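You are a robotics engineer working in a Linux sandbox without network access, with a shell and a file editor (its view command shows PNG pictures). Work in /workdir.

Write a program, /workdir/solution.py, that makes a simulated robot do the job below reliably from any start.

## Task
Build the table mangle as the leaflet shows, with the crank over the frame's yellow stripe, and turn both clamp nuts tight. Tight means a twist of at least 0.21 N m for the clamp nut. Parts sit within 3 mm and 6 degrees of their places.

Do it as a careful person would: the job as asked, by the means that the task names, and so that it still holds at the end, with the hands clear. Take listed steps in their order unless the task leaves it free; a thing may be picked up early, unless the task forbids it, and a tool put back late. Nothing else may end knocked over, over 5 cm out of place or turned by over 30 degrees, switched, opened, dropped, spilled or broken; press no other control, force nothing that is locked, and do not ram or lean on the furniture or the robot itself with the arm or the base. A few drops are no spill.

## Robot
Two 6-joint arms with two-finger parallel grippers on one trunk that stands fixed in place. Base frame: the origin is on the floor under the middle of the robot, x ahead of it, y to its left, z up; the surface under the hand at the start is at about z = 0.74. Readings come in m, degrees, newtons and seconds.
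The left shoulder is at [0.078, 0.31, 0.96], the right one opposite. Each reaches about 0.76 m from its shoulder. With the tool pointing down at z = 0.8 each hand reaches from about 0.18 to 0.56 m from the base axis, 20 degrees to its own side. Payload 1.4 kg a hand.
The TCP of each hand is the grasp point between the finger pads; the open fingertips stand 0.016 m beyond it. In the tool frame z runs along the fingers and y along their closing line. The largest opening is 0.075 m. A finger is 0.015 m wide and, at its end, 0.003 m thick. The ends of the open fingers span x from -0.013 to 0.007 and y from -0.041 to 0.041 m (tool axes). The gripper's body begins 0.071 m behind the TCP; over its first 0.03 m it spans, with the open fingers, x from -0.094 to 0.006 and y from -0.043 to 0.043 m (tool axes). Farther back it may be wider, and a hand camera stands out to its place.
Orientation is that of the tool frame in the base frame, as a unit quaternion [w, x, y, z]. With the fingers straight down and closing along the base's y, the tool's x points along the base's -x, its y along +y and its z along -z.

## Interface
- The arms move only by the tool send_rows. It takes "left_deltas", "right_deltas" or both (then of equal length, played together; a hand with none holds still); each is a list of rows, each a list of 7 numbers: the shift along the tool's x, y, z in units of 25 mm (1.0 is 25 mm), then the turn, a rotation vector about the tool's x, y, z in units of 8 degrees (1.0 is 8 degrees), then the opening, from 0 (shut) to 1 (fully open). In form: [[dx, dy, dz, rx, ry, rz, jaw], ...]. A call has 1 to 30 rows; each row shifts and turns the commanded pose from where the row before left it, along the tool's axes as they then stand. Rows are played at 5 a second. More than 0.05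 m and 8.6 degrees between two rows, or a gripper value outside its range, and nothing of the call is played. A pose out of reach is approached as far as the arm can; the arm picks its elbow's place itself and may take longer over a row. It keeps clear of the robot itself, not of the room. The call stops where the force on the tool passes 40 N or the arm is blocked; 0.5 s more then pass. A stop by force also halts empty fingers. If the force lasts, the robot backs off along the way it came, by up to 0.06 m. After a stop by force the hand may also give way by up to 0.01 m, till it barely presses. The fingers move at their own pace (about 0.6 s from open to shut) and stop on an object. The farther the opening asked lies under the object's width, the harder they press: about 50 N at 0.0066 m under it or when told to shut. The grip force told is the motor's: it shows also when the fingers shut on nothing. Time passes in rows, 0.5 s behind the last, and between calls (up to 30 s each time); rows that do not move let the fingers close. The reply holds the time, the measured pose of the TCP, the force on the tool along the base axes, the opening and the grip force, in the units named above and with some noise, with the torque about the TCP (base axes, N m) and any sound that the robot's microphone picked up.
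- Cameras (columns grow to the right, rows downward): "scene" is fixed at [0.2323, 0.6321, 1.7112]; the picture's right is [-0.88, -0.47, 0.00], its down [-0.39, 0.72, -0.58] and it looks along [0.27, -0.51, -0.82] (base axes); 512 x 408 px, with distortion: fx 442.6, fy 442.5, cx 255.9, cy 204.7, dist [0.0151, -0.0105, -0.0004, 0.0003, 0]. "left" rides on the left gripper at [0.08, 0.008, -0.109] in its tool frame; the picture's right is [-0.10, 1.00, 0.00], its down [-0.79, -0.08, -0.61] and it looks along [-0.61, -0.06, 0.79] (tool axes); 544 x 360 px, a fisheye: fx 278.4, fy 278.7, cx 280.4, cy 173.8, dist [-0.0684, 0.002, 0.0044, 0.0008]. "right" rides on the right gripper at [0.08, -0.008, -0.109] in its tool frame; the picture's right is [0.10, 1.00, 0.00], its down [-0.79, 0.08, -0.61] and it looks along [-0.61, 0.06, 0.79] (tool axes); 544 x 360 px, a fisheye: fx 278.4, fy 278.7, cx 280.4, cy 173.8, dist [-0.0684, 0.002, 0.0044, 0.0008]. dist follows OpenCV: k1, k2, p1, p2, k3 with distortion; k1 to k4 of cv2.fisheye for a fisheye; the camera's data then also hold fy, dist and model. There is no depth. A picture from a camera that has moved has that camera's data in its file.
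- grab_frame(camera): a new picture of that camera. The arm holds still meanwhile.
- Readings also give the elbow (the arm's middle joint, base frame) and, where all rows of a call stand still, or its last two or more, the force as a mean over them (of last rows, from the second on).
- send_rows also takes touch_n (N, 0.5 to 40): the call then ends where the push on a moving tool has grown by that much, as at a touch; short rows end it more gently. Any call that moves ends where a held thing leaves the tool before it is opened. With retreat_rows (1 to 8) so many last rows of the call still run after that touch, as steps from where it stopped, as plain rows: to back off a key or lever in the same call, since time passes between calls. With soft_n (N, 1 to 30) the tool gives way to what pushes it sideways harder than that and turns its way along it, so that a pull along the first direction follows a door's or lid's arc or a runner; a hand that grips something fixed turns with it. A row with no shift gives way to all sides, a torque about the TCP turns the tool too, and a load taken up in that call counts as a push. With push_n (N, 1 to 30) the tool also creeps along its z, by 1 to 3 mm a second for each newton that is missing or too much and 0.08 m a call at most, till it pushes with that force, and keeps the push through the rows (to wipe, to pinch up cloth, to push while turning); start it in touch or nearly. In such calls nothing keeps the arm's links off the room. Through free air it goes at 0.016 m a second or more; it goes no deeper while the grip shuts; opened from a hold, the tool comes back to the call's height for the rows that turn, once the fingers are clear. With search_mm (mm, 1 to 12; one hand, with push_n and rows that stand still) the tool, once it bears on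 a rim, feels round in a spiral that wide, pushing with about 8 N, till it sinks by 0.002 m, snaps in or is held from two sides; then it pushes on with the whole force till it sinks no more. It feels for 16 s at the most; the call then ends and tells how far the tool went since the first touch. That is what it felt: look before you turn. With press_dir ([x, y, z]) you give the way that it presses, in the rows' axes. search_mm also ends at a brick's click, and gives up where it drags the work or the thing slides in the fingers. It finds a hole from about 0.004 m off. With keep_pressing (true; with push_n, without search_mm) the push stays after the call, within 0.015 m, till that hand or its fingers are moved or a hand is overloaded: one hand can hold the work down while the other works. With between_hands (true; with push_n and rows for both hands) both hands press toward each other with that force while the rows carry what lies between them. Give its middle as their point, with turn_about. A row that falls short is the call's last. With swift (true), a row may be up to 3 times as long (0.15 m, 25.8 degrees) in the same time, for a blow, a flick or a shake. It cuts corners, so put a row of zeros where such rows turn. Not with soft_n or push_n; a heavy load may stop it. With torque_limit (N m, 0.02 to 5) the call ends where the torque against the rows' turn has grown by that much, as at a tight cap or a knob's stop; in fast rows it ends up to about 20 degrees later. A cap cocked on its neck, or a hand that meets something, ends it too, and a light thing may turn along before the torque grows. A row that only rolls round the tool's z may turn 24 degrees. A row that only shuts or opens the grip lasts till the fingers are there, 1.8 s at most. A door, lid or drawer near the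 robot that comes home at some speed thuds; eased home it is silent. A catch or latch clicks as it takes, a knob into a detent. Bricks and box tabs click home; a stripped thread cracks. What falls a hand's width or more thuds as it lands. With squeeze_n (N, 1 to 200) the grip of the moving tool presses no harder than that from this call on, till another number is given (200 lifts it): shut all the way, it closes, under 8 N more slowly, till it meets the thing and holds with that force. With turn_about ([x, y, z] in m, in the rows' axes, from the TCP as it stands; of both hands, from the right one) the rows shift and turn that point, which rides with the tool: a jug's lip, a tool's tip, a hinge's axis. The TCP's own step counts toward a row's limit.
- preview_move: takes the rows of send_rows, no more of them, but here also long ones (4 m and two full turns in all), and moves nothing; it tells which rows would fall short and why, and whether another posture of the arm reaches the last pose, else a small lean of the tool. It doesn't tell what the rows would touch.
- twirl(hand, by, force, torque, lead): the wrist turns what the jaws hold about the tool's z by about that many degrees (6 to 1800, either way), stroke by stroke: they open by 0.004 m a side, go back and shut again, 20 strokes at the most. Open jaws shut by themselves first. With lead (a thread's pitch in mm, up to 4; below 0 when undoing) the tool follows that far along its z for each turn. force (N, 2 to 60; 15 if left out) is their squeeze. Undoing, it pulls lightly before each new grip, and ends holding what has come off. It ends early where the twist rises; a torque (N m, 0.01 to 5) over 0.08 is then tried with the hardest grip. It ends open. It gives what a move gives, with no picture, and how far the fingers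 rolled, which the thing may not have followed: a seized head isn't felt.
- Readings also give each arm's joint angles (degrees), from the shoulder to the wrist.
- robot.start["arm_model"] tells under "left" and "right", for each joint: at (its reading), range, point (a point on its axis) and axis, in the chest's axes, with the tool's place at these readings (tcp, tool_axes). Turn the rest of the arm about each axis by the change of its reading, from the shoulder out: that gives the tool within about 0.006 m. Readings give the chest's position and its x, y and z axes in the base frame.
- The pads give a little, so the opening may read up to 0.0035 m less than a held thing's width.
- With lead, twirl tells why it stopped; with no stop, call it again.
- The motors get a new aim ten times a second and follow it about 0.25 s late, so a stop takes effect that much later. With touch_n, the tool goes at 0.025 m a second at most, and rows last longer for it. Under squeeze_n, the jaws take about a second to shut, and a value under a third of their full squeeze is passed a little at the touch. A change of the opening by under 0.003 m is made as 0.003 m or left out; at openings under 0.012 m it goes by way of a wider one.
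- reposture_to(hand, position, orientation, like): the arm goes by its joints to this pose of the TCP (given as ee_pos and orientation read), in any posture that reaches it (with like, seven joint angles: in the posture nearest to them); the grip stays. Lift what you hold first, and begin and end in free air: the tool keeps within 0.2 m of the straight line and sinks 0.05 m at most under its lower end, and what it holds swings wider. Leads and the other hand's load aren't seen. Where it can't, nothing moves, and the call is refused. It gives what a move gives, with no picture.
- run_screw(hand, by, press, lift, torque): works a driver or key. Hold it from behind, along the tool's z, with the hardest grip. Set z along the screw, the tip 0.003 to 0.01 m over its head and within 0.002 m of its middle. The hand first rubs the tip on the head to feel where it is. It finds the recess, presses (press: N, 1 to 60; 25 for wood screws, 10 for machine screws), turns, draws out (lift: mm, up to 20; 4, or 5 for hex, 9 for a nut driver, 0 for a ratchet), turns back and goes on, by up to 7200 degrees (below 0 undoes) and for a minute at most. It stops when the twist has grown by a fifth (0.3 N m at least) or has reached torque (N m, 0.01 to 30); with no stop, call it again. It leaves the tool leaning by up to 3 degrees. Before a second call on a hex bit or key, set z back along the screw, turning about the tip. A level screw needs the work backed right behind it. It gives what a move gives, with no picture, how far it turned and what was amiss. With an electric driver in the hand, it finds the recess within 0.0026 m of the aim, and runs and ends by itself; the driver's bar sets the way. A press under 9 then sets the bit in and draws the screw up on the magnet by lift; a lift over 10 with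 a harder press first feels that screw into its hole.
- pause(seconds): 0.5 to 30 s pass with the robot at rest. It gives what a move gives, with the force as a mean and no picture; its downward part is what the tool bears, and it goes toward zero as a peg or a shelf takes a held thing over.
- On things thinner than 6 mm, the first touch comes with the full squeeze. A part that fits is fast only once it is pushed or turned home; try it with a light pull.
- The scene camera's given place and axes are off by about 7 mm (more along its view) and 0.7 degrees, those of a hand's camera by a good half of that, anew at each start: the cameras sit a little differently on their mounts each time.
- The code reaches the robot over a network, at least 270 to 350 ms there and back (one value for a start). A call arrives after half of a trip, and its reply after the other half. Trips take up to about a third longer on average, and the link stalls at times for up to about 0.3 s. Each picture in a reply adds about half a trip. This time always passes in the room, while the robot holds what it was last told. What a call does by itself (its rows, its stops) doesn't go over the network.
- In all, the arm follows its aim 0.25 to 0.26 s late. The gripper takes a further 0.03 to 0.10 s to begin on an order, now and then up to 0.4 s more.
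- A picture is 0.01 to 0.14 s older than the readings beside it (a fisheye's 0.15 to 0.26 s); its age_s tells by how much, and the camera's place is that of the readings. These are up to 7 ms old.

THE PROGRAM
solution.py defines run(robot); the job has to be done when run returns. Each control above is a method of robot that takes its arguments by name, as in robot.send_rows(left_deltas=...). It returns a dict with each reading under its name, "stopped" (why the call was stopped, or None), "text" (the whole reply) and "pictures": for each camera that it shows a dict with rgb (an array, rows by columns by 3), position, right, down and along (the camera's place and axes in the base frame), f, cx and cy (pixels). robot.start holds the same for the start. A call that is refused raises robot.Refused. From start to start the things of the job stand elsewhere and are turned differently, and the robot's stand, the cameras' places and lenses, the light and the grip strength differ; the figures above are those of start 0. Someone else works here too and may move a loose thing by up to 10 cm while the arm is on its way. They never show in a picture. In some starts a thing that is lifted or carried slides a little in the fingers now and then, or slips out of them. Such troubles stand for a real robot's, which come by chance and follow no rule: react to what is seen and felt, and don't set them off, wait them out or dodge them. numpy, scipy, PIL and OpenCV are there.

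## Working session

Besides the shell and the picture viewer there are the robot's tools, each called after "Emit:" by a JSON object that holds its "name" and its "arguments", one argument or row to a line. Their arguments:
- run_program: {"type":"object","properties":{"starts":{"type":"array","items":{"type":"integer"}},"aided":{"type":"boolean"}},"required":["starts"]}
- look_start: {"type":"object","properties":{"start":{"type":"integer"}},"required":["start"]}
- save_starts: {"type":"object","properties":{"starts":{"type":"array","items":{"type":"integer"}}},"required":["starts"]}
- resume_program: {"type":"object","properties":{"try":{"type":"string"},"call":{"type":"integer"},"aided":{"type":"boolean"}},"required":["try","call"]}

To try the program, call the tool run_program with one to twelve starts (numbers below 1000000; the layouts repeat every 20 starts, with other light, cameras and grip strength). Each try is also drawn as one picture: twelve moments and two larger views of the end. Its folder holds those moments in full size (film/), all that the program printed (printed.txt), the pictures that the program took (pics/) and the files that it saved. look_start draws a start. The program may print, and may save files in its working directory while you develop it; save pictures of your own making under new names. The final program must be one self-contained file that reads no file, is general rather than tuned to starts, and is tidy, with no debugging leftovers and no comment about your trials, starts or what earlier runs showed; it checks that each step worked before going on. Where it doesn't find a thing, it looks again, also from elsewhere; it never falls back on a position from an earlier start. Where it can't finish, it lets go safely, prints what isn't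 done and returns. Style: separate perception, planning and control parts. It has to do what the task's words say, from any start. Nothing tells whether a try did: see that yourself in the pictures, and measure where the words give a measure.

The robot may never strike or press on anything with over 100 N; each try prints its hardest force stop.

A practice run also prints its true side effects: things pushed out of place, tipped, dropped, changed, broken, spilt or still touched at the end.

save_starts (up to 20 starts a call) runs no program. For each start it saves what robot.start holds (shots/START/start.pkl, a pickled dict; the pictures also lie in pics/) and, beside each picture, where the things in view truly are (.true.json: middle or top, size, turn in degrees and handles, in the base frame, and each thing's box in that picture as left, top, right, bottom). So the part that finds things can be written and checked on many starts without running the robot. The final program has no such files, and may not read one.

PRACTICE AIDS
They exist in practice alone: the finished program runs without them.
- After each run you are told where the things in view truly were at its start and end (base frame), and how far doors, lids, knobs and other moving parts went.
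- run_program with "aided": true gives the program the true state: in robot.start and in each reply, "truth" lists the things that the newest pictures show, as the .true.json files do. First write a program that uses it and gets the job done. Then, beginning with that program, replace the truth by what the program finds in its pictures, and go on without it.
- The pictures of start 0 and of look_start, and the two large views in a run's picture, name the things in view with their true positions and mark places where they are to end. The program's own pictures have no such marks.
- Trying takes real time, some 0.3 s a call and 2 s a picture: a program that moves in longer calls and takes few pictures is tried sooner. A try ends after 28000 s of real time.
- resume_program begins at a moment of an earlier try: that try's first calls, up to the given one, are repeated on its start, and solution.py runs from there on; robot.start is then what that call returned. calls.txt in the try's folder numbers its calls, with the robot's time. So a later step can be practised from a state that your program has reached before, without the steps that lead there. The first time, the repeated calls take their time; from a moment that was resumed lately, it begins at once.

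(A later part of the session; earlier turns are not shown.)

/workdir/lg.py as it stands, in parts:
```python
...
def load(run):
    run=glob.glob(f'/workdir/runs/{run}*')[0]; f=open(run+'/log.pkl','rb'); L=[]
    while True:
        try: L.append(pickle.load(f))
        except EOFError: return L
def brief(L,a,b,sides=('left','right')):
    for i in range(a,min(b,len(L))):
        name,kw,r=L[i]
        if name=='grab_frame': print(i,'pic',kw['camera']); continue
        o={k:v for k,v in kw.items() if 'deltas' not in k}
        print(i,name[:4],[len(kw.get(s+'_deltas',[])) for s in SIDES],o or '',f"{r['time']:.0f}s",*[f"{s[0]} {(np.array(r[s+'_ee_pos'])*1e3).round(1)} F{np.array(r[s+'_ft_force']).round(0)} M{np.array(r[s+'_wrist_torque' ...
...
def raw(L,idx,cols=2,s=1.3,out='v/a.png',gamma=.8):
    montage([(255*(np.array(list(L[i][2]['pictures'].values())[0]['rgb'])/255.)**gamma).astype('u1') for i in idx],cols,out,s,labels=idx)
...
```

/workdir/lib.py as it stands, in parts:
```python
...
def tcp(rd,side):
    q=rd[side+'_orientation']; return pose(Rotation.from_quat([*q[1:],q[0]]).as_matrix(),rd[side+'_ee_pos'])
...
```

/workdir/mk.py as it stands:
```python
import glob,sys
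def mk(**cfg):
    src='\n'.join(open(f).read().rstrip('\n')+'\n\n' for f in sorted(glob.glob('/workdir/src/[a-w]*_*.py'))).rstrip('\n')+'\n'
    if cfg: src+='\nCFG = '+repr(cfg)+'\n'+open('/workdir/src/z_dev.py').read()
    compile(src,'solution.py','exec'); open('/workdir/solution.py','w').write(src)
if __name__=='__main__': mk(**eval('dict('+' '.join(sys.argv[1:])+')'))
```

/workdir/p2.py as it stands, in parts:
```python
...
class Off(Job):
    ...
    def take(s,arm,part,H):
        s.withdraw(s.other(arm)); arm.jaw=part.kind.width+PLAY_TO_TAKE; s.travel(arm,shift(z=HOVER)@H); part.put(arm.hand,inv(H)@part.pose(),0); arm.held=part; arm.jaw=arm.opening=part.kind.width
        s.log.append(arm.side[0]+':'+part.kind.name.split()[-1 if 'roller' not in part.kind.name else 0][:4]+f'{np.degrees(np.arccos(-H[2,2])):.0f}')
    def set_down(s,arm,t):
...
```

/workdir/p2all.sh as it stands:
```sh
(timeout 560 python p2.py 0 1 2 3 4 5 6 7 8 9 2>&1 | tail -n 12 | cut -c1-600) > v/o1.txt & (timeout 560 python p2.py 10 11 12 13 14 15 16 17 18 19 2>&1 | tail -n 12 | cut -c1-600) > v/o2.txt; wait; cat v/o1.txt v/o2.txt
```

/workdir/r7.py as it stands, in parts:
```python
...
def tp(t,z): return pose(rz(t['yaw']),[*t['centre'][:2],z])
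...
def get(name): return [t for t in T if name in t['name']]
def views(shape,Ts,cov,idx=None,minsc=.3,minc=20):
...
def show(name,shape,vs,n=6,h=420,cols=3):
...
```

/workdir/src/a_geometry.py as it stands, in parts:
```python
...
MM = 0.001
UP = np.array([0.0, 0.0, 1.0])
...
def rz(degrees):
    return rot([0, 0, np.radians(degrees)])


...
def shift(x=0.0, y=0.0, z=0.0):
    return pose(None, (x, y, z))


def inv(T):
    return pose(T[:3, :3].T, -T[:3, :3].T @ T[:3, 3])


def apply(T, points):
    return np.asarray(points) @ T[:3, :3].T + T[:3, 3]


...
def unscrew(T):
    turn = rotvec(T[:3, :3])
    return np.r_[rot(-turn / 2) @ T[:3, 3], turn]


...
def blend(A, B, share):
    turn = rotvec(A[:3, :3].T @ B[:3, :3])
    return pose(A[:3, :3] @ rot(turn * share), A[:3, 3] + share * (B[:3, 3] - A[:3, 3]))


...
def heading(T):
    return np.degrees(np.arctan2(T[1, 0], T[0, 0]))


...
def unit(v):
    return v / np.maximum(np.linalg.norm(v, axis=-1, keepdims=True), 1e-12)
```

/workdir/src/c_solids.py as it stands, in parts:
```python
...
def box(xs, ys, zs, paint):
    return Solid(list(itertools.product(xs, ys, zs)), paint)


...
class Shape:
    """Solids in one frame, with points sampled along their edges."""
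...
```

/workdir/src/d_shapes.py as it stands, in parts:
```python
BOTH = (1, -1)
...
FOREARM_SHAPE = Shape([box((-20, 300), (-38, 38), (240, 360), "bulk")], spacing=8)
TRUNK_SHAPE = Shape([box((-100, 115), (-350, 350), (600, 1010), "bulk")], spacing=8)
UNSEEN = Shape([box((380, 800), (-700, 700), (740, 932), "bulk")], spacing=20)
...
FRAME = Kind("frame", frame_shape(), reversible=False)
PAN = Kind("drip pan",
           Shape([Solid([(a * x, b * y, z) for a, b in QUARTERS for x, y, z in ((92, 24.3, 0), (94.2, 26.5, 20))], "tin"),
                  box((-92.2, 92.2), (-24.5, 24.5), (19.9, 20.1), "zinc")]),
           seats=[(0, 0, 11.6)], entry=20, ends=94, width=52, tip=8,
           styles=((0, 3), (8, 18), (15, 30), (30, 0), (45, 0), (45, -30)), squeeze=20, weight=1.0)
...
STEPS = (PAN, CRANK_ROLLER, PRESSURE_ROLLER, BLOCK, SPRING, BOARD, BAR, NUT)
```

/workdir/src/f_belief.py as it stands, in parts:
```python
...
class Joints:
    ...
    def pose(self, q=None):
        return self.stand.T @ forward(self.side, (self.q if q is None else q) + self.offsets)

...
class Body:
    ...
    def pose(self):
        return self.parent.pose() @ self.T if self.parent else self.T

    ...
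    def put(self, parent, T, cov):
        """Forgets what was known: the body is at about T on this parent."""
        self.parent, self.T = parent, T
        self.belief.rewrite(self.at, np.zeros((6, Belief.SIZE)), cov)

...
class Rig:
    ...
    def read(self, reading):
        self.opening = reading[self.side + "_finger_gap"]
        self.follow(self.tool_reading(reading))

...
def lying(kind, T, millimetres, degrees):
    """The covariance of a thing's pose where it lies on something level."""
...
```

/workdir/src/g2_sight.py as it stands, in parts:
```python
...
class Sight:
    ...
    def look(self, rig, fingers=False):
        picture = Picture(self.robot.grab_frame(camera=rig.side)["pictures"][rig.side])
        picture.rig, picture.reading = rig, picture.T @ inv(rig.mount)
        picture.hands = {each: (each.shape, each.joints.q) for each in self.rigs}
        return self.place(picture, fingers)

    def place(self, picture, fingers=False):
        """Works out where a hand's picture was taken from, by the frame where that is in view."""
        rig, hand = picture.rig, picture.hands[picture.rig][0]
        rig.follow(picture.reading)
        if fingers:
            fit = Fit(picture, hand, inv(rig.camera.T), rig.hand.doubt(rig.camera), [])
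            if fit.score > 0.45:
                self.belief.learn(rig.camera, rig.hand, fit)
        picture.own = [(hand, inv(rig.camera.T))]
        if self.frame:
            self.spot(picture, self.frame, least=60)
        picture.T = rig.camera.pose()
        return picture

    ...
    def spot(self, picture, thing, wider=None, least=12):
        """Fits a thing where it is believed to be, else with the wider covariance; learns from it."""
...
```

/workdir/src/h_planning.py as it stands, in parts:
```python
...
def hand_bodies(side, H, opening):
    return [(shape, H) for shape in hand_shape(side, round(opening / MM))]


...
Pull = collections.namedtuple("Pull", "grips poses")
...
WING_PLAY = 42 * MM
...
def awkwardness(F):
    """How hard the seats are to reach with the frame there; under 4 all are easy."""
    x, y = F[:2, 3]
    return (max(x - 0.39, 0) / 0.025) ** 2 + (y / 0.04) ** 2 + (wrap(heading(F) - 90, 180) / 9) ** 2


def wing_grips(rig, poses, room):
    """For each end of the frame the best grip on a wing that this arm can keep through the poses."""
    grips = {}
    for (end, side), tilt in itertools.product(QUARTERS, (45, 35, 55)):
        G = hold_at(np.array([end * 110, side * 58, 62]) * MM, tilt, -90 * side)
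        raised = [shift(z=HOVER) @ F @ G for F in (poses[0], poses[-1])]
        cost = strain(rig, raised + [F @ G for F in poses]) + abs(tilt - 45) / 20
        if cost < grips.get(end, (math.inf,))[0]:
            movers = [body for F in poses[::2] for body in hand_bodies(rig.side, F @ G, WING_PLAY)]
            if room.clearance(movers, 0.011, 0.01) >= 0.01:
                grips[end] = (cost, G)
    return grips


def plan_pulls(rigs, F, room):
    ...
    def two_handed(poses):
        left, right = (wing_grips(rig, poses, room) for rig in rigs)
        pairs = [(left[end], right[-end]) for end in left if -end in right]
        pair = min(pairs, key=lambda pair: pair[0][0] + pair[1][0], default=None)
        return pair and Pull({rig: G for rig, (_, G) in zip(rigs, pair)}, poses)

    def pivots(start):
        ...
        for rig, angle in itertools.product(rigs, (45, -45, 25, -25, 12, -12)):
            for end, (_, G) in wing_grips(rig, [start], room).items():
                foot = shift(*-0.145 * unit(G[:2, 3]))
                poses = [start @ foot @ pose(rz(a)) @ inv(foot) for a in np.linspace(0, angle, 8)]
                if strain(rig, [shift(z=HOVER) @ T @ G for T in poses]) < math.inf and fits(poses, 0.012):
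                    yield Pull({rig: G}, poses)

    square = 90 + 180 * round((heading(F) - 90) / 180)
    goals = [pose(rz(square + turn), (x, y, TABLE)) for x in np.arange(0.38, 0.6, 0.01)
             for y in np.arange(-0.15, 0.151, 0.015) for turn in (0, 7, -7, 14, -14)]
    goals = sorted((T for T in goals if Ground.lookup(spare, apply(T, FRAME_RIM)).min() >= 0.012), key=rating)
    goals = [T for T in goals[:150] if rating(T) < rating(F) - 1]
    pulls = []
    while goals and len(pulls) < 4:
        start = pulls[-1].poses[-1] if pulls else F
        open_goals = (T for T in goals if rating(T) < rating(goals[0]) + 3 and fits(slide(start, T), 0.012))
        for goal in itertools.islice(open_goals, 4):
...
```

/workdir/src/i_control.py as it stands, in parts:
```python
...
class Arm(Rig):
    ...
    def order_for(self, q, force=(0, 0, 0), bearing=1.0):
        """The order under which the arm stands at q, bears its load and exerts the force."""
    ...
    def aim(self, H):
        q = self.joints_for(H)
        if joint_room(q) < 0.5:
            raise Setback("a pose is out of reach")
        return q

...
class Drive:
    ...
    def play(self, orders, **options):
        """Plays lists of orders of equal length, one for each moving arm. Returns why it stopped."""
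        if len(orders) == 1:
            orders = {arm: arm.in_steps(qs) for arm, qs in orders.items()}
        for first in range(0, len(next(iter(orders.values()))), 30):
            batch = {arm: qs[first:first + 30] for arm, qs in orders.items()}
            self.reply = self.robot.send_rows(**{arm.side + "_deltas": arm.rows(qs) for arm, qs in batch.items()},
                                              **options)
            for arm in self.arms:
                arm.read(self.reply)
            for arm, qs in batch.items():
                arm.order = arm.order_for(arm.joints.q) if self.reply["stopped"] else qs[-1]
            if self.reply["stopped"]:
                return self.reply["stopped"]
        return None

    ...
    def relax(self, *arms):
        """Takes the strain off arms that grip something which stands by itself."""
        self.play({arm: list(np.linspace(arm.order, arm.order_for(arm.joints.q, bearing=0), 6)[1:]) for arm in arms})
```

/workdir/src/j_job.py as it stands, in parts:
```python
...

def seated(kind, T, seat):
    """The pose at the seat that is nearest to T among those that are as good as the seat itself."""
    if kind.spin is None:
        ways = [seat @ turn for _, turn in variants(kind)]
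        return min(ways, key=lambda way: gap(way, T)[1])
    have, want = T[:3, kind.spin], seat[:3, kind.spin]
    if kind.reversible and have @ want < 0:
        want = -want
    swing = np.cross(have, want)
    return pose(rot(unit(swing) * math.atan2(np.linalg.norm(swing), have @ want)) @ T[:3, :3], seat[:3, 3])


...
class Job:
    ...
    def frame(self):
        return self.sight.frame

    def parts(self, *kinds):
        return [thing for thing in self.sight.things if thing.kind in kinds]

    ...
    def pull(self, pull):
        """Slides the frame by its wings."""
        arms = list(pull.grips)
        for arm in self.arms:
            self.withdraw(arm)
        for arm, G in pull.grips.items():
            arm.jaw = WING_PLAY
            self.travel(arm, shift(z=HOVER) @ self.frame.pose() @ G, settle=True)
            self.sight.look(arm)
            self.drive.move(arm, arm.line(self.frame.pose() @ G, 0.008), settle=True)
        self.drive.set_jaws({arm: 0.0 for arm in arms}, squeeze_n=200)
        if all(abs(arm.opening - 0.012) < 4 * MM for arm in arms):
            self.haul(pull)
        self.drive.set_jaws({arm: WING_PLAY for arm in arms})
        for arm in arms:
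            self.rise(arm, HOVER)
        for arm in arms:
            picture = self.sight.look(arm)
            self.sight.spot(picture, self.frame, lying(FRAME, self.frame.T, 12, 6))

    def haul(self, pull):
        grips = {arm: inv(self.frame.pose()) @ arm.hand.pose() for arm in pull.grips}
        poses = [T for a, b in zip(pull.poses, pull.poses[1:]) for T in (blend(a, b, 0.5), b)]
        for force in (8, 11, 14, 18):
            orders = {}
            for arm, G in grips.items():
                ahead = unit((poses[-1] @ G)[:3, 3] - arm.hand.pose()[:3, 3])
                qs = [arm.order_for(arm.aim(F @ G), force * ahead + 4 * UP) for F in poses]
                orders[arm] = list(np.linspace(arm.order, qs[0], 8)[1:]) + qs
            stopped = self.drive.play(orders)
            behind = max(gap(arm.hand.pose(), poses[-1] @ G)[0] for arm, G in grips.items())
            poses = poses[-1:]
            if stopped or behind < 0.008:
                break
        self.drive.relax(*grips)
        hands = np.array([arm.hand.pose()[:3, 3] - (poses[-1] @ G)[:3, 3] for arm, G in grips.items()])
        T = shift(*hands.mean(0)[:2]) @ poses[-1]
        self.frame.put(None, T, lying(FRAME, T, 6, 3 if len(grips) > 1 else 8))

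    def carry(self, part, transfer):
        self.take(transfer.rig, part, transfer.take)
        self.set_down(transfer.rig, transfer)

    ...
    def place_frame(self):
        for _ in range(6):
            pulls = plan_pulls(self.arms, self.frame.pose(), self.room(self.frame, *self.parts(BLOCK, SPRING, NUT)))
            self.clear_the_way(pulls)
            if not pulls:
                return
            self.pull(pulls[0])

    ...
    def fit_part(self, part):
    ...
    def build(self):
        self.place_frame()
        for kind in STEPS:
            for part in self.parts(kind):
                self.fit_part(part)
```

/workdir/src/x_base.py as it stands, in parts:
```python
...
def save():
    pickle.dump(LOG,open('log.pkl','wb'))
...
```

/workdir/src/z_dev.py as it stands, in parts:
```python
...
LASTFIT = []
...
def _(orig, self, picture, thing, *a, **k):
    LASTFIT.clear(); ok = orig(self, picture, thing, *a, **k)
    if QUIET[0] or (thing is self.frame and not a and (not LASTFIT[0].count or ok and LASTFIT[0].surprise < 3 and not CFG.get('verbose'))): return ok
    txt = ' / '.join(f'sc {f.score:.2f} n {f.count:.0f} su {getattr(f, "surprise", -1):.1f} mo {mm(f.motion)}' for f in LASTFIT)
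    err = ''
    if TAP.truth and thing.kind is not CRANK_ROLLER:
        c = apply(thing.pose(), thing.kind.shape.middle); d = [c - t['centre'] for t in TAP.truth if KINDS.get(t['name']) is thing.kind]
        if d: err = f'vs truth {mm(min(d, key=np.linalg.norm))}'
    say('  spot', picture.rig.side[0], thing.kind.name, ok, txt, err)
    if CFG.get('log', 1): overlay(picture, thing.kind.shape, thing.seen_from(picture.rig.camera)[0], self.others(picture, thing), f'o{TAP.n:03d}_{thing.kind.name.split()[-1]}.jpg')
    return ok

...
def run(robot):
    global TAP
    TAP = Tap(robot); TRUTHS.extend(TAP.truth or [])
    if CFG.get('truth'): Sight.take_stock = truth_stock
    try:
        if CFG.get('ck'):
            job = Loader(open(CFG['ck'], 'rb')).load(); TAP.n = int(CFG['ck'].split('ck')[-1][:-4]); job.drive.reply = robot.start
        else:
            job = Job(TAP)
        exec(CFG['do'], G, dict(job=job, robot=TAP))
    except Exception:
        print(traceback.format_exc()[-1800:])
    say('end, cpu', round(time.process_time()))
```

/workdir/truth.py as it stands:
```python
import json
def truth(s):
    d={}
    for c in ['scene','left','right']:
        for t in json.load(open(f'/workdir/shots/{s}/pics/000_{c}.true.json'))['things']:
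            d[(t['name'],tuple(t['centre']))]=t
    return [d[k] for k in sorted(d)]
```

```bash
cd /workdir; python - <<'E'
s=open('src/d_shapes.py').read()
s=s.replace('''TRUNK_SHAPE = Shape([box((-100, 115), (-350, 350), (600, 1010), "bulk")], spacing=8)''','''TRUNK_SHAPE = Shape([box((-100, 166), (-500, 500), (600, 860), "bulk"),
                     *(box((0, 118), (side * 242, side * 358), (860, 1010), "bulk") for side in BOTH)], spacing=8)''')
open('src/d_shapes.py','w').write(s)
s=open('src/h_planning.py').read()
s=s.replace('''            movers = [body for F in poses[::2] for body in hand_bodies(rig.side, F @ G, WING_PLAY)]
''','''            beyond = shift(*0.015 * unit((poses[-1] @ G - poses[0] @ G)[:3, 3])) @ poses[-1]
            movers = [body for F in (*poses[::2], beyond) for body in hand_bodies(rig.side, F @ G, WING_PLAY)]
''')
s=s.replace('''        pairs = [(left[end], right[-end]) for end in left if -end in right]
        pair = min(pairs, key=lambda pair: pair[0][0] + pair[1][0], default=None)
        return pair and Pull({rig: G for rig, (_, G) in zip(rigs, pair)}, poses)
''','''        end = 1 if poses[-1][1, 0] > 0 else -1
        if end in left and -end in right:
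            return Pull(dict(zip(rigs, (left[end][1], right[-end][1]))), poses)
        return None
''')
s=s.replace("for x in np.arange(0.38, 0.6, 0.01)","for x in np.arange(0.415, 0.6, 0.01)")
s=s.replace("(max(x - 0.39, 0) / 0.025) ** 2","(max(x - 0.4, 0) / 0.025) ** 2")
open('src/h_planning.py','w').write(s)

s=open('src/i_control.py').read()
s=s.replace('''            for arm, qs in batch.items():
                arm.order = arm.order_for(arm.joints.q) if self.reply["stopped"] else qs[-1]
            if self.reply["stopped"]:
                return self.reply["stopped"]
''','''            stopped = self.reply["stopped"] or ("out of reach" if "out of reach" in self.reply["text"] else None)
            for arm, qs in batch.items():
                arm.order = arm.joints.q.copy() if stopped else qs[-1]
            if stopped:
                return stopped
''')
open('src/i_control.py','w').write(s)

s=open('src/j_job.py').read()
old=s[s.index("    def haul(self"):s.index("    def carry(self")]
new='''    def haul(self, pull):
        """Pulls back and upward, so that the force passes near the soft joints of the wrists."""
        grips = {arm: inv(self.frame.pose()) @ arm.hand.pose() for arm in pull.grips}
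        poses = [T for a, b in zip(pull.poses, pull.poses[1:]) for T in (blend(a, b, 0.5), b)]
        orders = {}
        for arm, G in grips.items():
            ahead = unit(np.gradient([(F @ G)[:3, 3] for F in poses], axis=0))
            qs = [arm.order_for(arm.aim(F @ G), HAUL_FORCE * (way + 0.7 * UP)) for F, way in zip(poses, ahead)]
            orders[arm] = list(np.linspace(arm.order, qs[0], 8)[1:]) + qs + [qs[-1]] * 3
        self.drive.play(orders)
        self.drive.relax(*grips)
        guesses = [arm.hand.pose() @ inv(G) for arm, G in grips.items()]
        T = blend(guesses[0], guesses[-1], 0.5)
        T = pose(rz(heading(T)), (*T[:2, 3], self.frame.T[2, 3]))
        self.frame.put(None, T, lying(FRAME, T, 6, 3))

'''
s=s.replace(old,new).replace('''

def seated(''','''HAUL_FORCE = 13


def seated(''',1)
s=s.replace("abs(arm.opening - 0.012) < 4 * MM","abs(arm.opening - 0.0135) < 4 * MM")
s=s.replace('''        for arm in arms:
            picture = self.sight.look(arm)
            self.sight.spot(picture, self.frame, lying(FRAME, self.frame.T, 12, 6))
''','''        for arm in arms:
            self.sight.look(arm)
''')
open('src/j_job.py','w').write(s)
s=open('src/g2_sight.py').read()
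s=s.replace("self.spot(picture, self.frame, least=60)","self.spot(picture, self.frame, lying(FRAME, self.frame.T, 8, 4), least=60)")
open('src/g2_sight.py','w').write(s)
s=open('src/z_dev.py').read()
s=s.replace("(thing is self.frame and not a and (not LASTFIT[0].count or","(thing is self.frame and (LASTFIT[0].count < 60 or")
open('src/z_dev.py','w').write(s)
E
sed -i 's/np.arccos(-H\[2,2\])/np.arccos(min(1,-H[2,2]))/' p2.py; bash p2all.sh
```

```text
0 ok 10s 831 r:nut15>T l:bloc15>T l:nut15>T l:spri15>T r:spri15>T PULL2[0.41 0.03]-90 l:pan30(4) l:cran0(3) l:pres10(2) l:bloc30(2) l:bloc15(1) l:spri15(1) r:spri15(1) r:boar20(1) r:boar30(2) r:bar45(3) r:nut30(1) l:nut15(1)
1 ok 11s 995 r:spri15>T l:bloc30>T l:nut15>T r:nut30>T l:bloc15>T l:spri15>T PULL2[0.45 0.03]-90 l:pan45>T l:pan8(2) l:cran8(4) l:pres10(2) l:bloc15(1) l:bloc45(3) r:spri30(1) l:spri15(1) r:boar20(1) r:boar30(3) r:bar45(3) l:nut15(1) r:nut30(1)
2 ok 9s 928 l:bloc15>T l:spri15>T r:spri15>T l:bloc15>T r:nut15>T PULL2[ 0.41 -0.  ]-90 l:pan30(3) l:cran30(4) l:pres20(2) l:bloc15(1) r:bloc45(4) l:spri15(1) r:spri15(1) r:boar20(1) r:boar20(1) r:bar45(3) r:nut30(1) r:nut30(1)
3 ok 9s 911 l:bloc15>T l:bloc15>T l:spri15>T l:nut15>T r:nut15>T PULL2[0.41 0.01]-90 l:pan30(3) l:cran8(4) l:pres46(5) r:bloc45(2) l:bloc15(1) l:spri15(1) r:spri45(2) r:boar20(1) r:boar20(1) r:bar45(3) l:nut15(1) r:nut30(1)
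4 ok 8s 757 r:bloc15>T l:bloc15>T PULL2[ 0.41 -0.  ]-90 l:pan0(1) l:cran0(3) l:pres20(2) r:bloc15(1) l:bloc15(1) l:spri30(1) r:spri15(1) r:boar20(1) r:boar20(1) r:bar30(3) l:nut45(2) r:nut15(2)
5 ok 10s 806 l:bloc15>T l:nut15>T r:bloc15>T r:spri15>T PULL2[ 0.41 -0.  ]-90 l:pan8(2) l:cran0(3) l:pres10(2) l:bloc15(1) r:bloc15(1) l:spri15(1) r:spri15(1) r:boar20(1) r:boar20(1) r:bar30(3) l:nut15(1) r:nut15(1)
6 ok 9s 886 r:spri15>T l:bloc15>T r:spri15>T r:bloc15>T l:nut15>T PULL2[0.41 0.06]-90 l:pan30(3) l:cran0(2) l:pres10(2) l:bloc15(1) r:bloc15(1) l:spri45(2) r:spri15(1) r:boar20(1) r:boar30(3) r:bar45(2) l:nut15(1) r:nut30(1)
7 ok 9s 839 l:bloc0>T r:spri15>T r:bloc15>T l:nut15>T l:spri15>T PULL2[ 0.41 -0.02]-90 l:pan8(2) l:cran0(3) l:pres10(2) l:bloc15(1) r:bloc15(1) r:spri15(1) l:spri15(1) r:boar20(1) r:boar20(1) r:bar30(3) r:nut15(2) l:nut15(1)
8 ok 11s 901 l:bloc0>T l:nut15>T r:spri15>T PULL2[ 0.41 -0.  ]90 l:pan15(3) l:cran0>T l:cran0(4) l:pres10(2) l:bloc15(1) r:bloc15(2) r:spri15(2) l:spri15(1) r:boar20(1) r:boar20(1) r:bar30(3) l:nut45(2) l:nut15(1)
9 ok 9s 766 r:spri15>T r:nut15>T r:bloc15>T PULL2[ 0.41 -0.05]-90 l:pan15(3) l:cran0(4) l:pres30(3) r:bloc15(2) l:bloc30(1) l:spri30(1) r:spri15(1) r:boar20(1) r:boar20(1) r:bar30(3) r:nut15(2) r:nut45(5)
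10 ok 9s 853 l:bloc15>T r:nut15>T r:bloc15>T l:nut15>T PULL2[0.41 0.01]-90 l:pan0(2) l:cran0(3) l:pres10(2) l:bloc15(1) r:bloc15(1) r:spri15(1) l:spri45(2) r:boar20(1) r:boar20(2) r:bar45(3) r:nut30(1) l:nut15(1)
11 ok 10s 918 r:nut15>T l:bloc15>T r:spri15>T l:spri15>T r:nut15>T PULL2[ 0.41 -0.  ]-90 l:pan8(2) l:cran0(3) l:pres10(2) r:bloc15(1) l:bloc15(1) r:spri15(1) l:spri15(1) r:boar20(1) r:boar20(1) r:bar45(3) r:nut30(1) r:nut30(1)
12 ok 10s 756 r:bloc0>T r:spri15>T r:nut15>T r:bloc15>T PULL2[ 0.41 -0.05]-90 l:pan15(2) l:cran0(3) l:pres10(3) l:bloc30(1) r:bloc15(1) l:spri30(1) r:spri30(1) r:boar20(1) r:boar20(1) r:bar30(3) r:nut30(1) r:nut30(1)
13 ok 10s 904 r:bloc15>T l:nut15>T r:nut15>T r:spri15>T r:spri45>T PULL2[0.41 0.03]-90 l:pan30(3) l:cran0(3) l:pres10(2) r:bloc15(1) l:bloc30(1) r:spri15(1) l:spri15(1) r:boar30(2) r:boar20(1) r:bar45(3) l:nut15(1) r:nut30(1)
14 FAIL no way to bring a clamp nut 9s 760 l:bloc15>T l:spri15>T r:bloc15>T r:spri15>T l:nut15>T PULL2[ 0.41 -0.02]-90 l:pan0(2) l:cran0(3) l:pres10(2) l:bloc15(1) r:bloc15(1) l:spri15(1) r:spri15(1) r:boar20(1) r:boar20(1) r:bar30(3)
15 ok 15s 1047 l:spri15>T l:bloc15>T r:nut15>T l:nut15>T r:bloc15>T PULL1[0.5  0.09]-163 PULL1[0.4  0.12]-118 PULL1[0.37 0.12]-106 PULL1[0.4  0.12]-118 PULL1[0.37 0.12]-106 PULL1[0.4  0.12]-118 l:pan15(3) l:cran0(2) l:pres0(2) l:bloc15(1) r:bloc30(4) l:spri15(1) l:spri30(1) r:boar30(2) r:boar20(2) r:bar45(2) l:nut30(1) l:nut15(1)
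16 ok 9s 840 r:bloc15>T l:spri15>T l:bloc15>T l:nut15>T r:spri15>T PULL2[0.41 0.01]-90 l:pan30(3) l:cran8(3) l:pres20(2) r:bloc15(1) l:bloc15(1) l:spri15(1) r:spri15(1) r:boar20(1) r:boar20(1) r:bar30(3) l:nut15(1) r:nut30(1)
17 ok 9s 896 l:nut15>T l:spri15>T r:nut15>T r:bloc15>T l:bloc15>T PULL2[ 0.43 -0.  ]-90 l:pan30(3) l:cran30(4) l:pres10(3) r:bloc15(1) l:bloc15(1) r:spri15(1) l:spri15(1) r:boar30(2) r:boar20(1) r:bar45(3) l:nut15(1) r:nut30(1)
18 ok 8s 809 r:nut15>T l:nut15>T l:bloc15>T l:spri45>T l:bloc30>T PULL2[ 0.43 -0.  ]-90 l:pan30(3) l:cran30(4) l:pres30(3) l:bloc45(3) l:bloc15(1) l:spri15(1) r:spri30(1) r:boar20(1) r:boar30(2) r:bar45(3) r:nut30(1) l:nut15(1)
19 FAIL no place for a rubber spring 4s 240 l:bloc15>T r:nut15>T r:bloc15>T l:nut15>T r:spri15>T
```

```bash
cd /workdir; python - <<'E'
s=open('src/j_job.py').read()
s=s.replace('''        self.place_frame()
        for kind in STEPS:
            for part in self.parts(kind):
                self.fit_part(part)''','''        if not any(part.parent is self.frame for part in self.sight.things):
            self.place_frame()
        for kind in STEPS:
            for part in self.parts(kind):
                if part.parent is not self.frame:
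                    self.fit_part(part)''')
open('src/j_job.py','w').write(s)
E
python mk.py "ck='/workdir/runs/013_start0/ck96.pkl',do='job.build()'"
```

```text
(no output)
```

Emit:
{"name": "resume_program", "arguments": {
  "try": "013_start0",
  "call": 96,
  "aided": true
}}

```text
start 0: the program ran to its end; ended at 299 s after 14 calls; force stops 0; side effects: none; picture: runs/017_start0/film.png
truly, at the start (base frame, m): mangle frame middle [0.555, 0.059, 0.836], turned -93.0 degrees; crank roller middle [0.548, 0.279, 0.759], turned 8.0 degrees; pressure roller middle [0.503, 0.362, 0.766], turned 8.0 degrees; drip pan middle [0.616, 0.486, 0.75], turned 22.0 degrees; mangle top bar middle [0.573, -0.191, 0.766], turned 5.0 degrees; bearing block middle [0.343, 0.248, 0.753], turned 43.0 degrees; feed board middle [0.515, -0.384, 0.758], turned 12.0 degrees; rubber spring middle [0.488, -0.118, 0.748], turned -55.0 degrees; bearing block middle [0.359, 0.038, 0.753], turned -136.0 degrees; feed board middle [0.499, -0.311, 0.758], turned 12.0 degrees; rubber spring middle [0.426, 0.033, 0.748], turned 116.0 degrees; clamp nut middle [0.371, -0.098, 0.747], turned -85.0 degrees; clamp nut middle [0.327, -0.163, 0.747], turned -124.0 degrees; ribbed board middle [0.497, -0.301, 0.747], turned -78.0 degrees; roller rest middle [0.508, 0.327, 0.754], turned -82.0 degrees
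truly, at the end (base frame, m): mangle frame middle [0.423, 0.035, 0.836], turned -89.0 degrees; crank roller middle [0.548, 0.279, 0.759], turned 8.0 degrees; pressure roller middle [0.503, 0.362, 0.766], turned 8.0 degrees; drip pan middle [0.616, 0.486, 0.75], turned 22.0 degrees; mangle top bar middle [0.573, -0.191, 0.766], turned 5.0 degrees; bearing block middle [0.343, 0.248, 0.753], turned 43.0 degrees; feed board middle [0.515, -0.384, 0.758], turned 12.0 degrees; rubber spring middle [0.377, -0.473, 0.748], turned -90.0 degrees; bearing block middle [0.379, 0.449, 0.754], turned -45.0 degrees; feed board middle [0.499, -0.311, 0.758], turned 12.0 degrees; clamp nut middle [0.35, 0.499, 0.747], turned -4.0 degrees; clamp nut middle [0.325, -0.524, 0.747], turned 169.0 degrees; ribbed board middle [0.497, -0.301, 0.747], turned -78.0 degrees; roller rest middle [0.508, 0.327, 0.754], turned -82.0 degrees
[96 256s] ===== place_frame
[96 256s] ===== pull
[106 289s]   jaws left 14.0 F 49.9 right 14.0 F 50.3
[106 289s] haul
[107 294s] TEXT right hand out of reach, approached as far as the arm can: row 23 (row 23: the arm would meet the robot's body; short by 0.003 m and 0.0 degrees)
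[109 298s]   jaws left 42.0 F 0.6 right 42.0 F 0.0
[110 299s] TEXT left hand out of reach, approached as far as the arm can: row 1 (row 1: the arm would meet the robot's body; short by 0.011 m and 3.0 degrees)
[110 299s] SETBACK the left arm was stopped: out of reach
Traceback (most recent call last):
  File "solution.py", line 1906, in run
    exec(CFG['do'], G, dict(job=job, robot=TAP))
    ~~~~^^^^^^^^^^^^^^^^^^^^^^^^^^^^^^^^^^^^^^^^
  File "<string>", line 1, in <module>
  File "solution.py", line 1741, in build
    self.place_frame()
    ~~~~~~~~~~~~~~~~^^
  File "solution.py", line 1809, in <lambda>
    setattr(cls, name, lambda *a, **k: fn(orig, *a, **k))
                                       ~~^^^^^^^^^^^^^^^
  File "solution.py", line 1847, in _
    return orig(self, *a, **k)
  File "solution.py", line 1723, in place_frame
    self.pull(pulls[0])
    ~~~~~~~~~^^^^^^^^^^
  File "solution.py", line 1809, in <lambda>
    setattr(cls, name, lambda *a, **k: fn(orig, *a, **k))
                                       ~~^^^^^^^^^^^^^^^
  File "solution.py", line 1847, in _
    return orig(self, *a, **k)
  File "solution.py", line 1675, in pull
    self.rise(arm, HOVER)
    ~~~~~~~~~^^^^^^^^^^^^
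  File "solution.py", line 1535, in rise
    self.drive.move(arm, arm.line(shift(z=height) @ arm.hand.pose(), 0.012))
    ~~~~~~~~~~~~~~~^^^^^^^^^^^^^^^^^^^^^^^^^^^^^^^^^^^^^^^^^^^^^^^^^^^^^^^^^
  File "solution.py", line 1421, in move
    raise Setback(f"the {arm.side} arm was stopped: {stopped}")
<run_path>.Setback: the left arm was stopped: out of reach

[110 299s] end, cpu 1
```

```bash
cd /workdir; sed -i 's/print(traceback.format_exc()\[-1800:\])/print("\\n".join(f"{f.name}:{f.lineno} {f.line[:90]}" for f in traceback.extract_tb(sys.exc_info()[2])[2:] if f.name not in ("_", "<lambda>"))[-700:], repr(sys.exc_info()[1])[:300])/' src/z_dev.py; python - <<'E'
from lg import *
L=load('017'); brief(L,9,16)
for side,a in (('left',5),('right',9)):
    O=orders(L,side,a+1,15,tcp(L[a][2],side))
    for i in range(10,15):
        A=tcp(L[i][2],side); print(side,i,'cam order',apply(O[i],[.085,0,-.115])*1e3,'actual',apply(A,[.085,0,-.115])*1e3,'tilt',np.degrees(np.arccos(-A[2,2])).round(1),np.degrees(np.arccos(-O[i][2,2])).round(1))
E
```

```text
9 send [0, 22]  287s r [484.2 -45.4 817. ] F[ 1.  1. -0.] M[-0.02 -0.02  0.01] g42.3 
10 send [3, 3] {'squeeze_n': 200} 289s l [498.1 172.  823. ] F[-2.  1.  0.] M[-0.03 -0.26  0.07] g14.0 r [484.2 -48.3 816.5] F[ 1. -1.  1.] M[0.19 0.04 0.14] g14.0 
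11 send [26, 26]  294s l [351.5 138.3 820.3] F[8. 4. 1.] M[-0.35 -0.01  0.07] g14.0 r [351.3 -79.2 812.4] F[10.  2. -0.] M[ 0.37 -0.14  0.28] g13.8 
12 send [5, 5]  296s l [351.  138.2 820.2] F[10.  4.  1.] M[-0.34  0.16  0.17] g14.0 r [350.8 -79.4 812.5] F[11.  3. -1.] M[0.19 0.   0.17] g14.0 
13 send [3, 3]  298s l [334.2 126.5 816.3] F[ 0.  1. -1.] M[-0.01 -0.03  0.05] g42.0 r [324.1 -97.8 803.1] F[ 0.  1. -0.] M[ 0.01 -0.03 -0.02] g42.0 
14 send [4, 0]  299s l [322.1 120.  819.3] F[ 2. -0. -2.] M[ 0.02 -0.02  0.05] g42.0 
left 10 cam order [355.77 182.92 841.13] actual [356.78 182.77 842.02] tilt 45.9 45.9
left 11 cam order [188.07 138.99 847.71] actual [210.03 140.26 841.09] tilt 45.2 40.8
left 12 cam order [188.07 138.99 847.71] actual [209.59 140.4  841.36] tilt 45.0 40.8
left 13 cam order [188.07 138.99 847.71] actual [194.58 139.21 844.51] tilt 42.2 40.8
left 14 cam order [176.66 141.18 897.22] actual [184.45 139.78 852.62] tilt 40.1 38.1
right 10 cam order [343.4  -40.   841.43] actual [343.43 -42.15 840.9 ] tilt 43.7 43.7
right 11 cam order [ 178.46 -105.53  845.69] actual [210.97 -83.74 839.55] tilt 42.6 36.9
right 12 cam order [ 178.46 -105.53  845.69] actual [210.49 -83.78 839.76] tilt 42.6 36.9
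right 13 cam order [ 178.46 -105.53  845.69] actual [ 186.92 -101.31  843.34] tilt 37.5 36.9
right 14 cam order [ 178.46 -105.53  845.69] actual [ 186.83 -101.65  843.25] tilt 37.5 36.9
```

```bash
cd /workdir; python - <<'E'
s=open('src/i_control.py').read()
s=s.replace('''            stopped = self.reply["stopped"] or ("out of reach" if "out of reach" in self.reply["text"] else None)
''','''            stopped = self.reply["stopped"]
''')
open('src/i_control.py','w').write(s)
s=open('src/h_planning.py').read()
s=s.replace("shift(*0.015 * unit(","shift(*0.025 * unit(").replace("np.arange(0.415, 0.6, 0.01)","np.arange(0.425, 0.6, 0.01)").replace("(max(x - 0.4, 0) / 0.025) ** 2","(max(x - 0.41, 0) / 0.022) ** 2")
open('src/h_planning.py','w').write(s)
E
python mk.py "ck='/workdir/runs/013_start0/ck96.pkl',do='job.build()'"
```

```text
(no output)
```

Emit:
{"name": "resume_program", "arguments": {
  "try": "013_start0",
  "call": 96,
  "aided": true
}}

```text
start 0: the program ran to its end; ended at 318 s after 21 calls; force stops 0; side effects: none; picture: runs/018_start0/film.png
truly, at the start (base frame, m): mangle frame middle [0.555, 0.059, 0.836], turned -93.0 degrees; crank roller middle [0.548, 0.279, 0.759], turned 8.0 degrees; pressure roller middle [0.503, 0.362, 0.766], turned 8.0 degrees; drip pan middle [0.616, 0.486, 0.75], turned 22.0 degrees; mangle top bar middle [0.573, -0.191, 0.766], turned 5.0 degrees; bearing block middle [0.343, 0.248, 0.753], turned 43.0 degrees; feed board middle [0.515, -0.384, 0.758], turned 12.0 degrees; rubber spring middle [0.488, -0.118, 0.748], turned -55.0 degrees; bearing block middle [0.359, 0.038, 0.753], turned -136.0 degrees; feed board middle [0.499, -0.311, 0.758], turned 12.0 degrees; rubber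 spring middle [0.426, 0.033, 0.748], turned 116.0 degrees; clamp nut middle [0.371, -0.098, 0.747], turned -85.0 degrees; clamp nut middle [0.327, -0.163, 0.747], turned -124.0 degrees; ribbed board middle [0.497, -0.301, 0.747], turned -78.0 degrees; roller rest middle [0.508, 0.327, 0.754], turned -82.0 degrees
truly, at the end (base frame, m): mangle frame middle [0.431, 0.034, 0.836], turned -89.0 degrees; crank roller middle [0.548, 0.279, 0.759], turned 8.0 degrees; pressure roller middle [0.503, 0.362, 0.766], turned 8.0 degrees; drip pan middle [0.616, 0.486, 0.75], turned 22.0 degrees; mangle top bar middle [0.573, -0.191, 0.766], turned 5.0 degrees; bearing block middle [0.343, 0.248, 0.753], turned 43.0 degrees; feed board middle [0.515, -0.384, 0.758], turned 12.0 degrees; rubber spring middle [0.377, -0.473, 0.748], turned -90.0 degrees; bearing block middle [0.379, 0.449, 0.754], turned -45.0 degrees; feed board middle [0.499, -0.311, 0.758], turned 12.0 degrees; rubber spring middle [0.331, 0.555, 0.748], turned -170.0 degrees; clamp nut middle [0.35, 0.499, 0.747], turned -4.0 degrees; clamp nut middle [0.325, -0.524, 0.747], turned 169.0 degrees; roller rest middle [0.508, 0.327, 0.754], turned -82.0 degrees; soap flakes box middle [0.87, 0.59, 0.81], turned -78.0 degrees; ribbed board middle [0.497, -0.301, 0.747], turned -78.0 degrees
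[96 256s] ===== place_frame
[96 256s] ===== pull
[106 289s]   jaws left 14.0 F 49.7 right 14.0 F 49.9
[106 289s] haul
[109 299s]   jaws left 42.0 F 0.0 right 42.0 F 0.1
[113 302s] ===== fit_part drip pan
[113 302s] take left drip pan
[117 318s]   spot l drip pan False sc 0.31 n 306 su 2.6 mo [ 2.8  0.   0.1  0.  -0.5 -0.1] / sc 0.32 n 306 su 1.3 mo [ 5.3 -0.  -0.  -0.1 -0.4 -0.2] vs truth [-0.6  0.9 -0.1]
[117 318s] SETBACK a drip pan isn't where it was
build:1745 self.fit_part(part)
fit_part:1735 self.take(route[0].rig, part, route[0].take)
take:1559 raise Setback(f"a {kind.name} isn't where it was") Setback("a drip pan isn't where it was")
[117 318s] end, cpu 3
```

```bash
cd /workdir; python - <<'E'
from lg import *
L=load('018'); raw(L,[21],1,2,'v/b.png'); 
a=Image.open('v/b.png'); b=Image.open(glob.glob('runs/018*/o117_pan*')[0]); M=Image.new('RGB',(a.width+b.width,max(a.height,b.height))); M.paste(a,(0,0)); M.paste(b,(a.width,0)); M.save('v/a.png')
E
```

```text
(no output)
```

View /workdir/v/a.png

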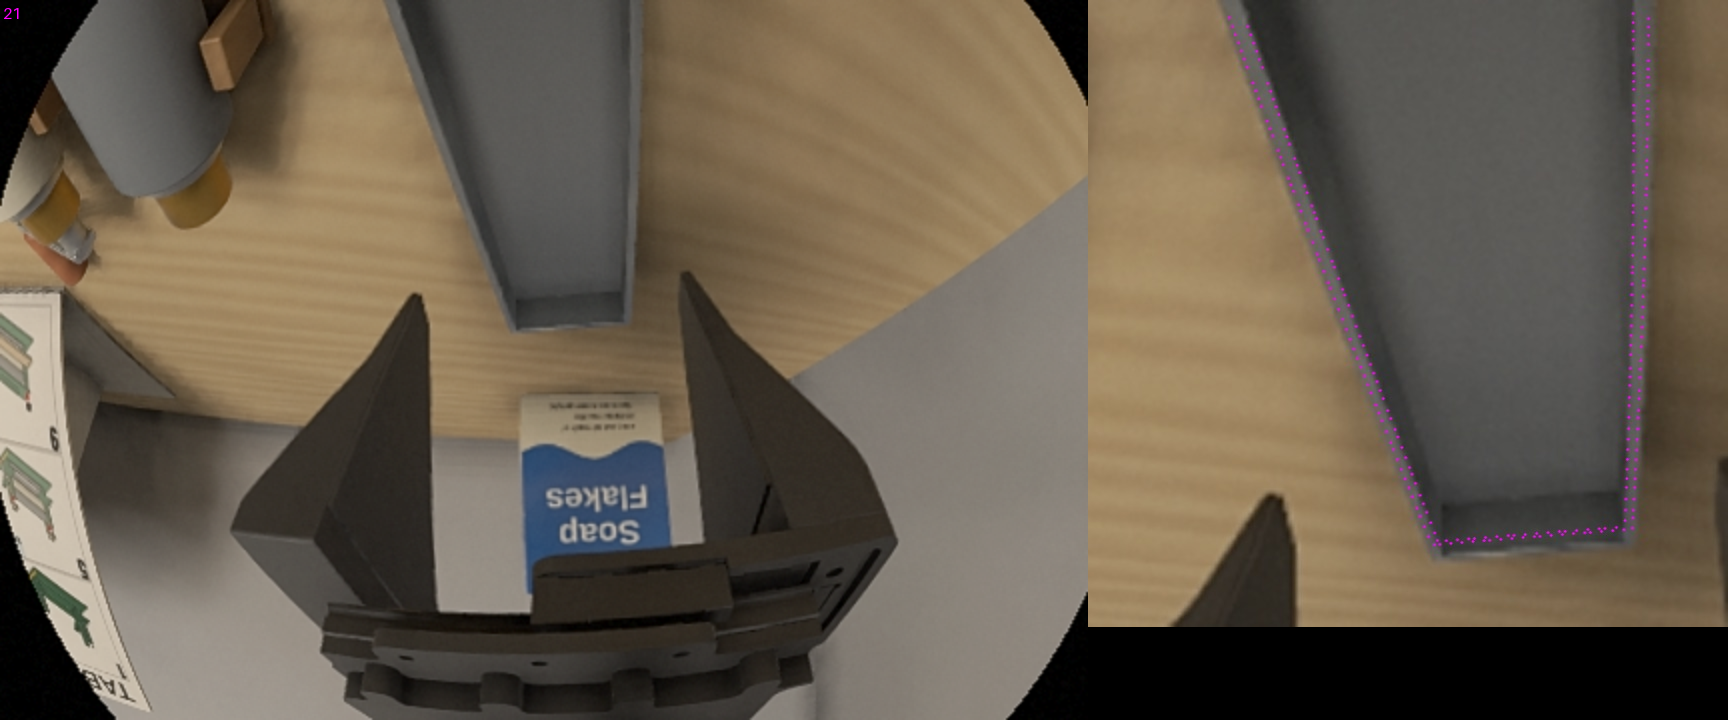

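```bash
cd /workdir; python - <<'E'
s=open('src/d_shapes.py').read()
s=s.replace('''for x, y, z in ((92, 24.3, 0), (94.2, 26.5, 20))], "tin"),
                  box((-92.2, 92.2), (-24.5, 24.5), (19.9, 20.1), "zinc")]),''','''for x, y, z in ((92, 24.3, 0), (94, 26.3, 19.6))], "tin"),
                  box((-94.2, 94.2), (-26.5, 26.5), (19.7, 20), "zinc")]),''')
open('src/d_shapes.py','w').write(s)
E
python - <<'E'
from r7 import *
t=get('pan')[0]; T0=tp(t,.74)
vs=views(PAN.shape,[T0],lying(PAN,T0,2,1),minsc=.1)
for v in vs: print(v['i'],round(v['sc'],2),round(v['n']),(unscrew(inv(T0)@v['pic'].T@v['T0'])*[1e3,1e3,1e3,57,57,57]))
show('a',PAN.shape,vs[::2],n=6,h=300)
E
```

```text
3 0.59 108 [ 1.94 -0.84  1.16 -0.09  0.26 -0.05]
4 0.54 105 [ 2.09 -0.81  1.52 -0.15  0.34 -0.47]
5 0.49 83 [ 1.79 -1.69  1.21 -0.1   0.47 -0.32]
7 0.58 117 [ 1.62 -1.48  0.31 -0.09  0.25 -0.58]
8 0.49 80 [ 1.7  -1.29  1.4  -0.08  0.45 -0.53]
12 0.29 72 [-0.29  0.83 -1.56  0.08 -0.04 -0.68]
25 0.68 264 [ 0.78 -0.22 -1.27  0.05  0.4  -0.26]
28 0.58 180 [ 0.39 -1.44 -2.64 -0.55  0.33 -0.33]
30 0.52 464 [ 0.62  0.52 -1.11  0.22  0.06 -0.44]
31 0.49 451 [ 0.67  0.49 -1.69  1.14  0.09 -0.21]
32 0.59 390 [ 1.75  0.4  -3.42 -0.12  0.62 -0.31]
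```

View /workdir/v/a.png

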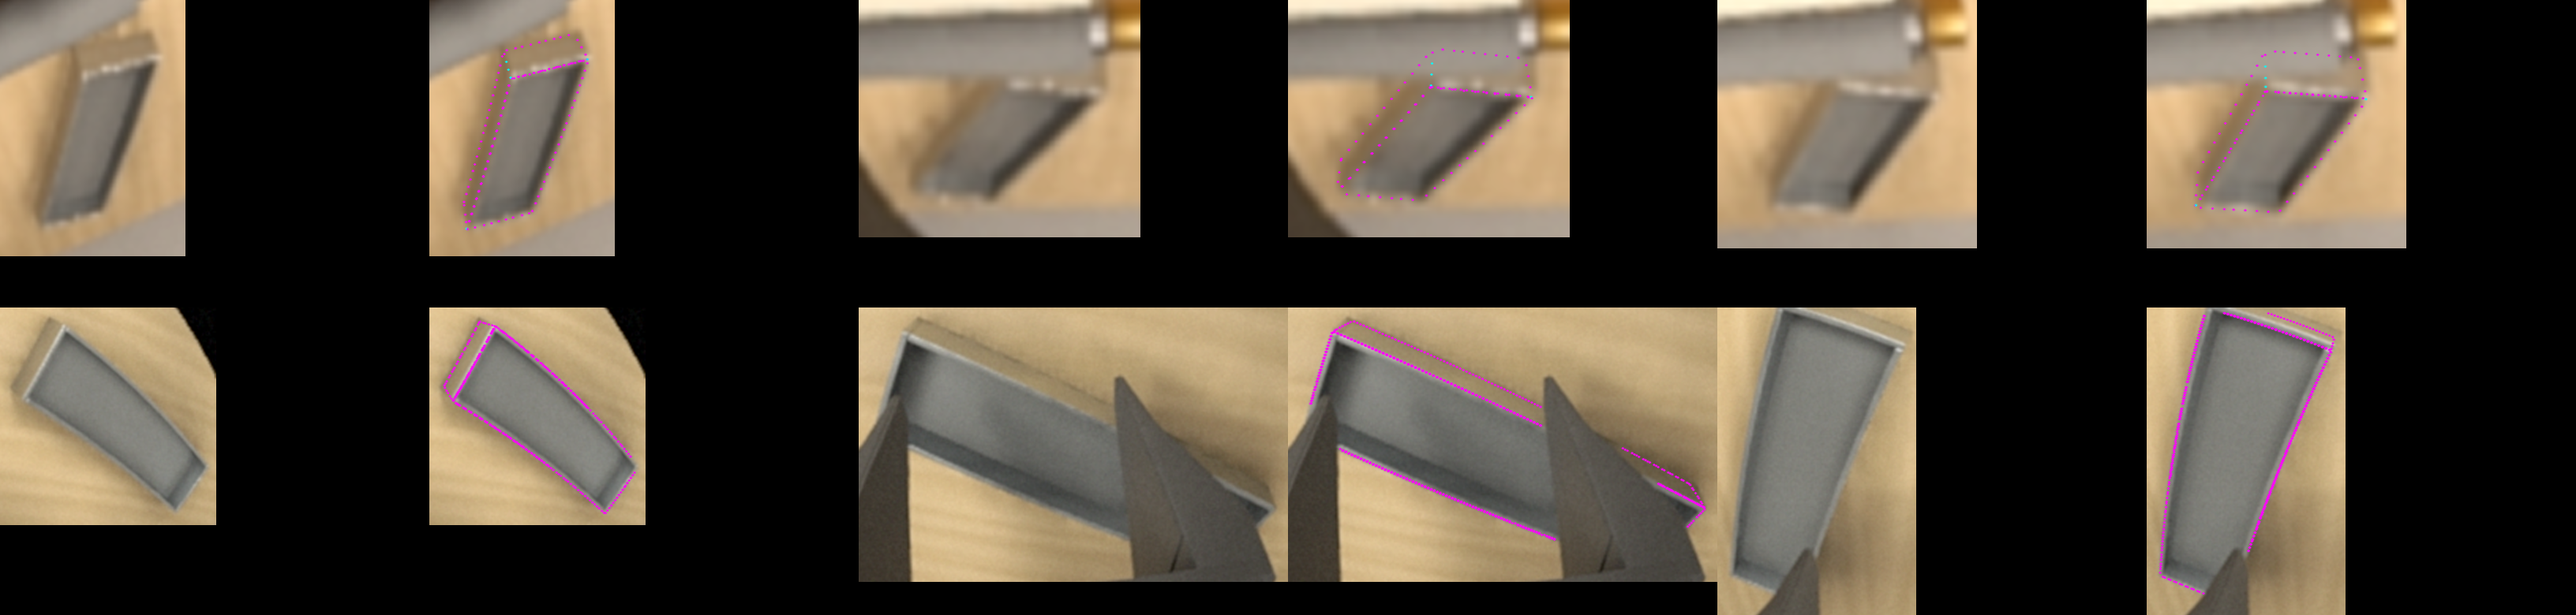

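```bash
cd /workdir; python mk.py "ck='/workdir/runs/018_start0/ck113.pkl',do='job.build()'"; cat runs/018_start0/calls.txt | tail -n 3
```

```text
115 315.2 s send_rows
116 317.8 s send_rows
117 318.1 s grab_frame
```

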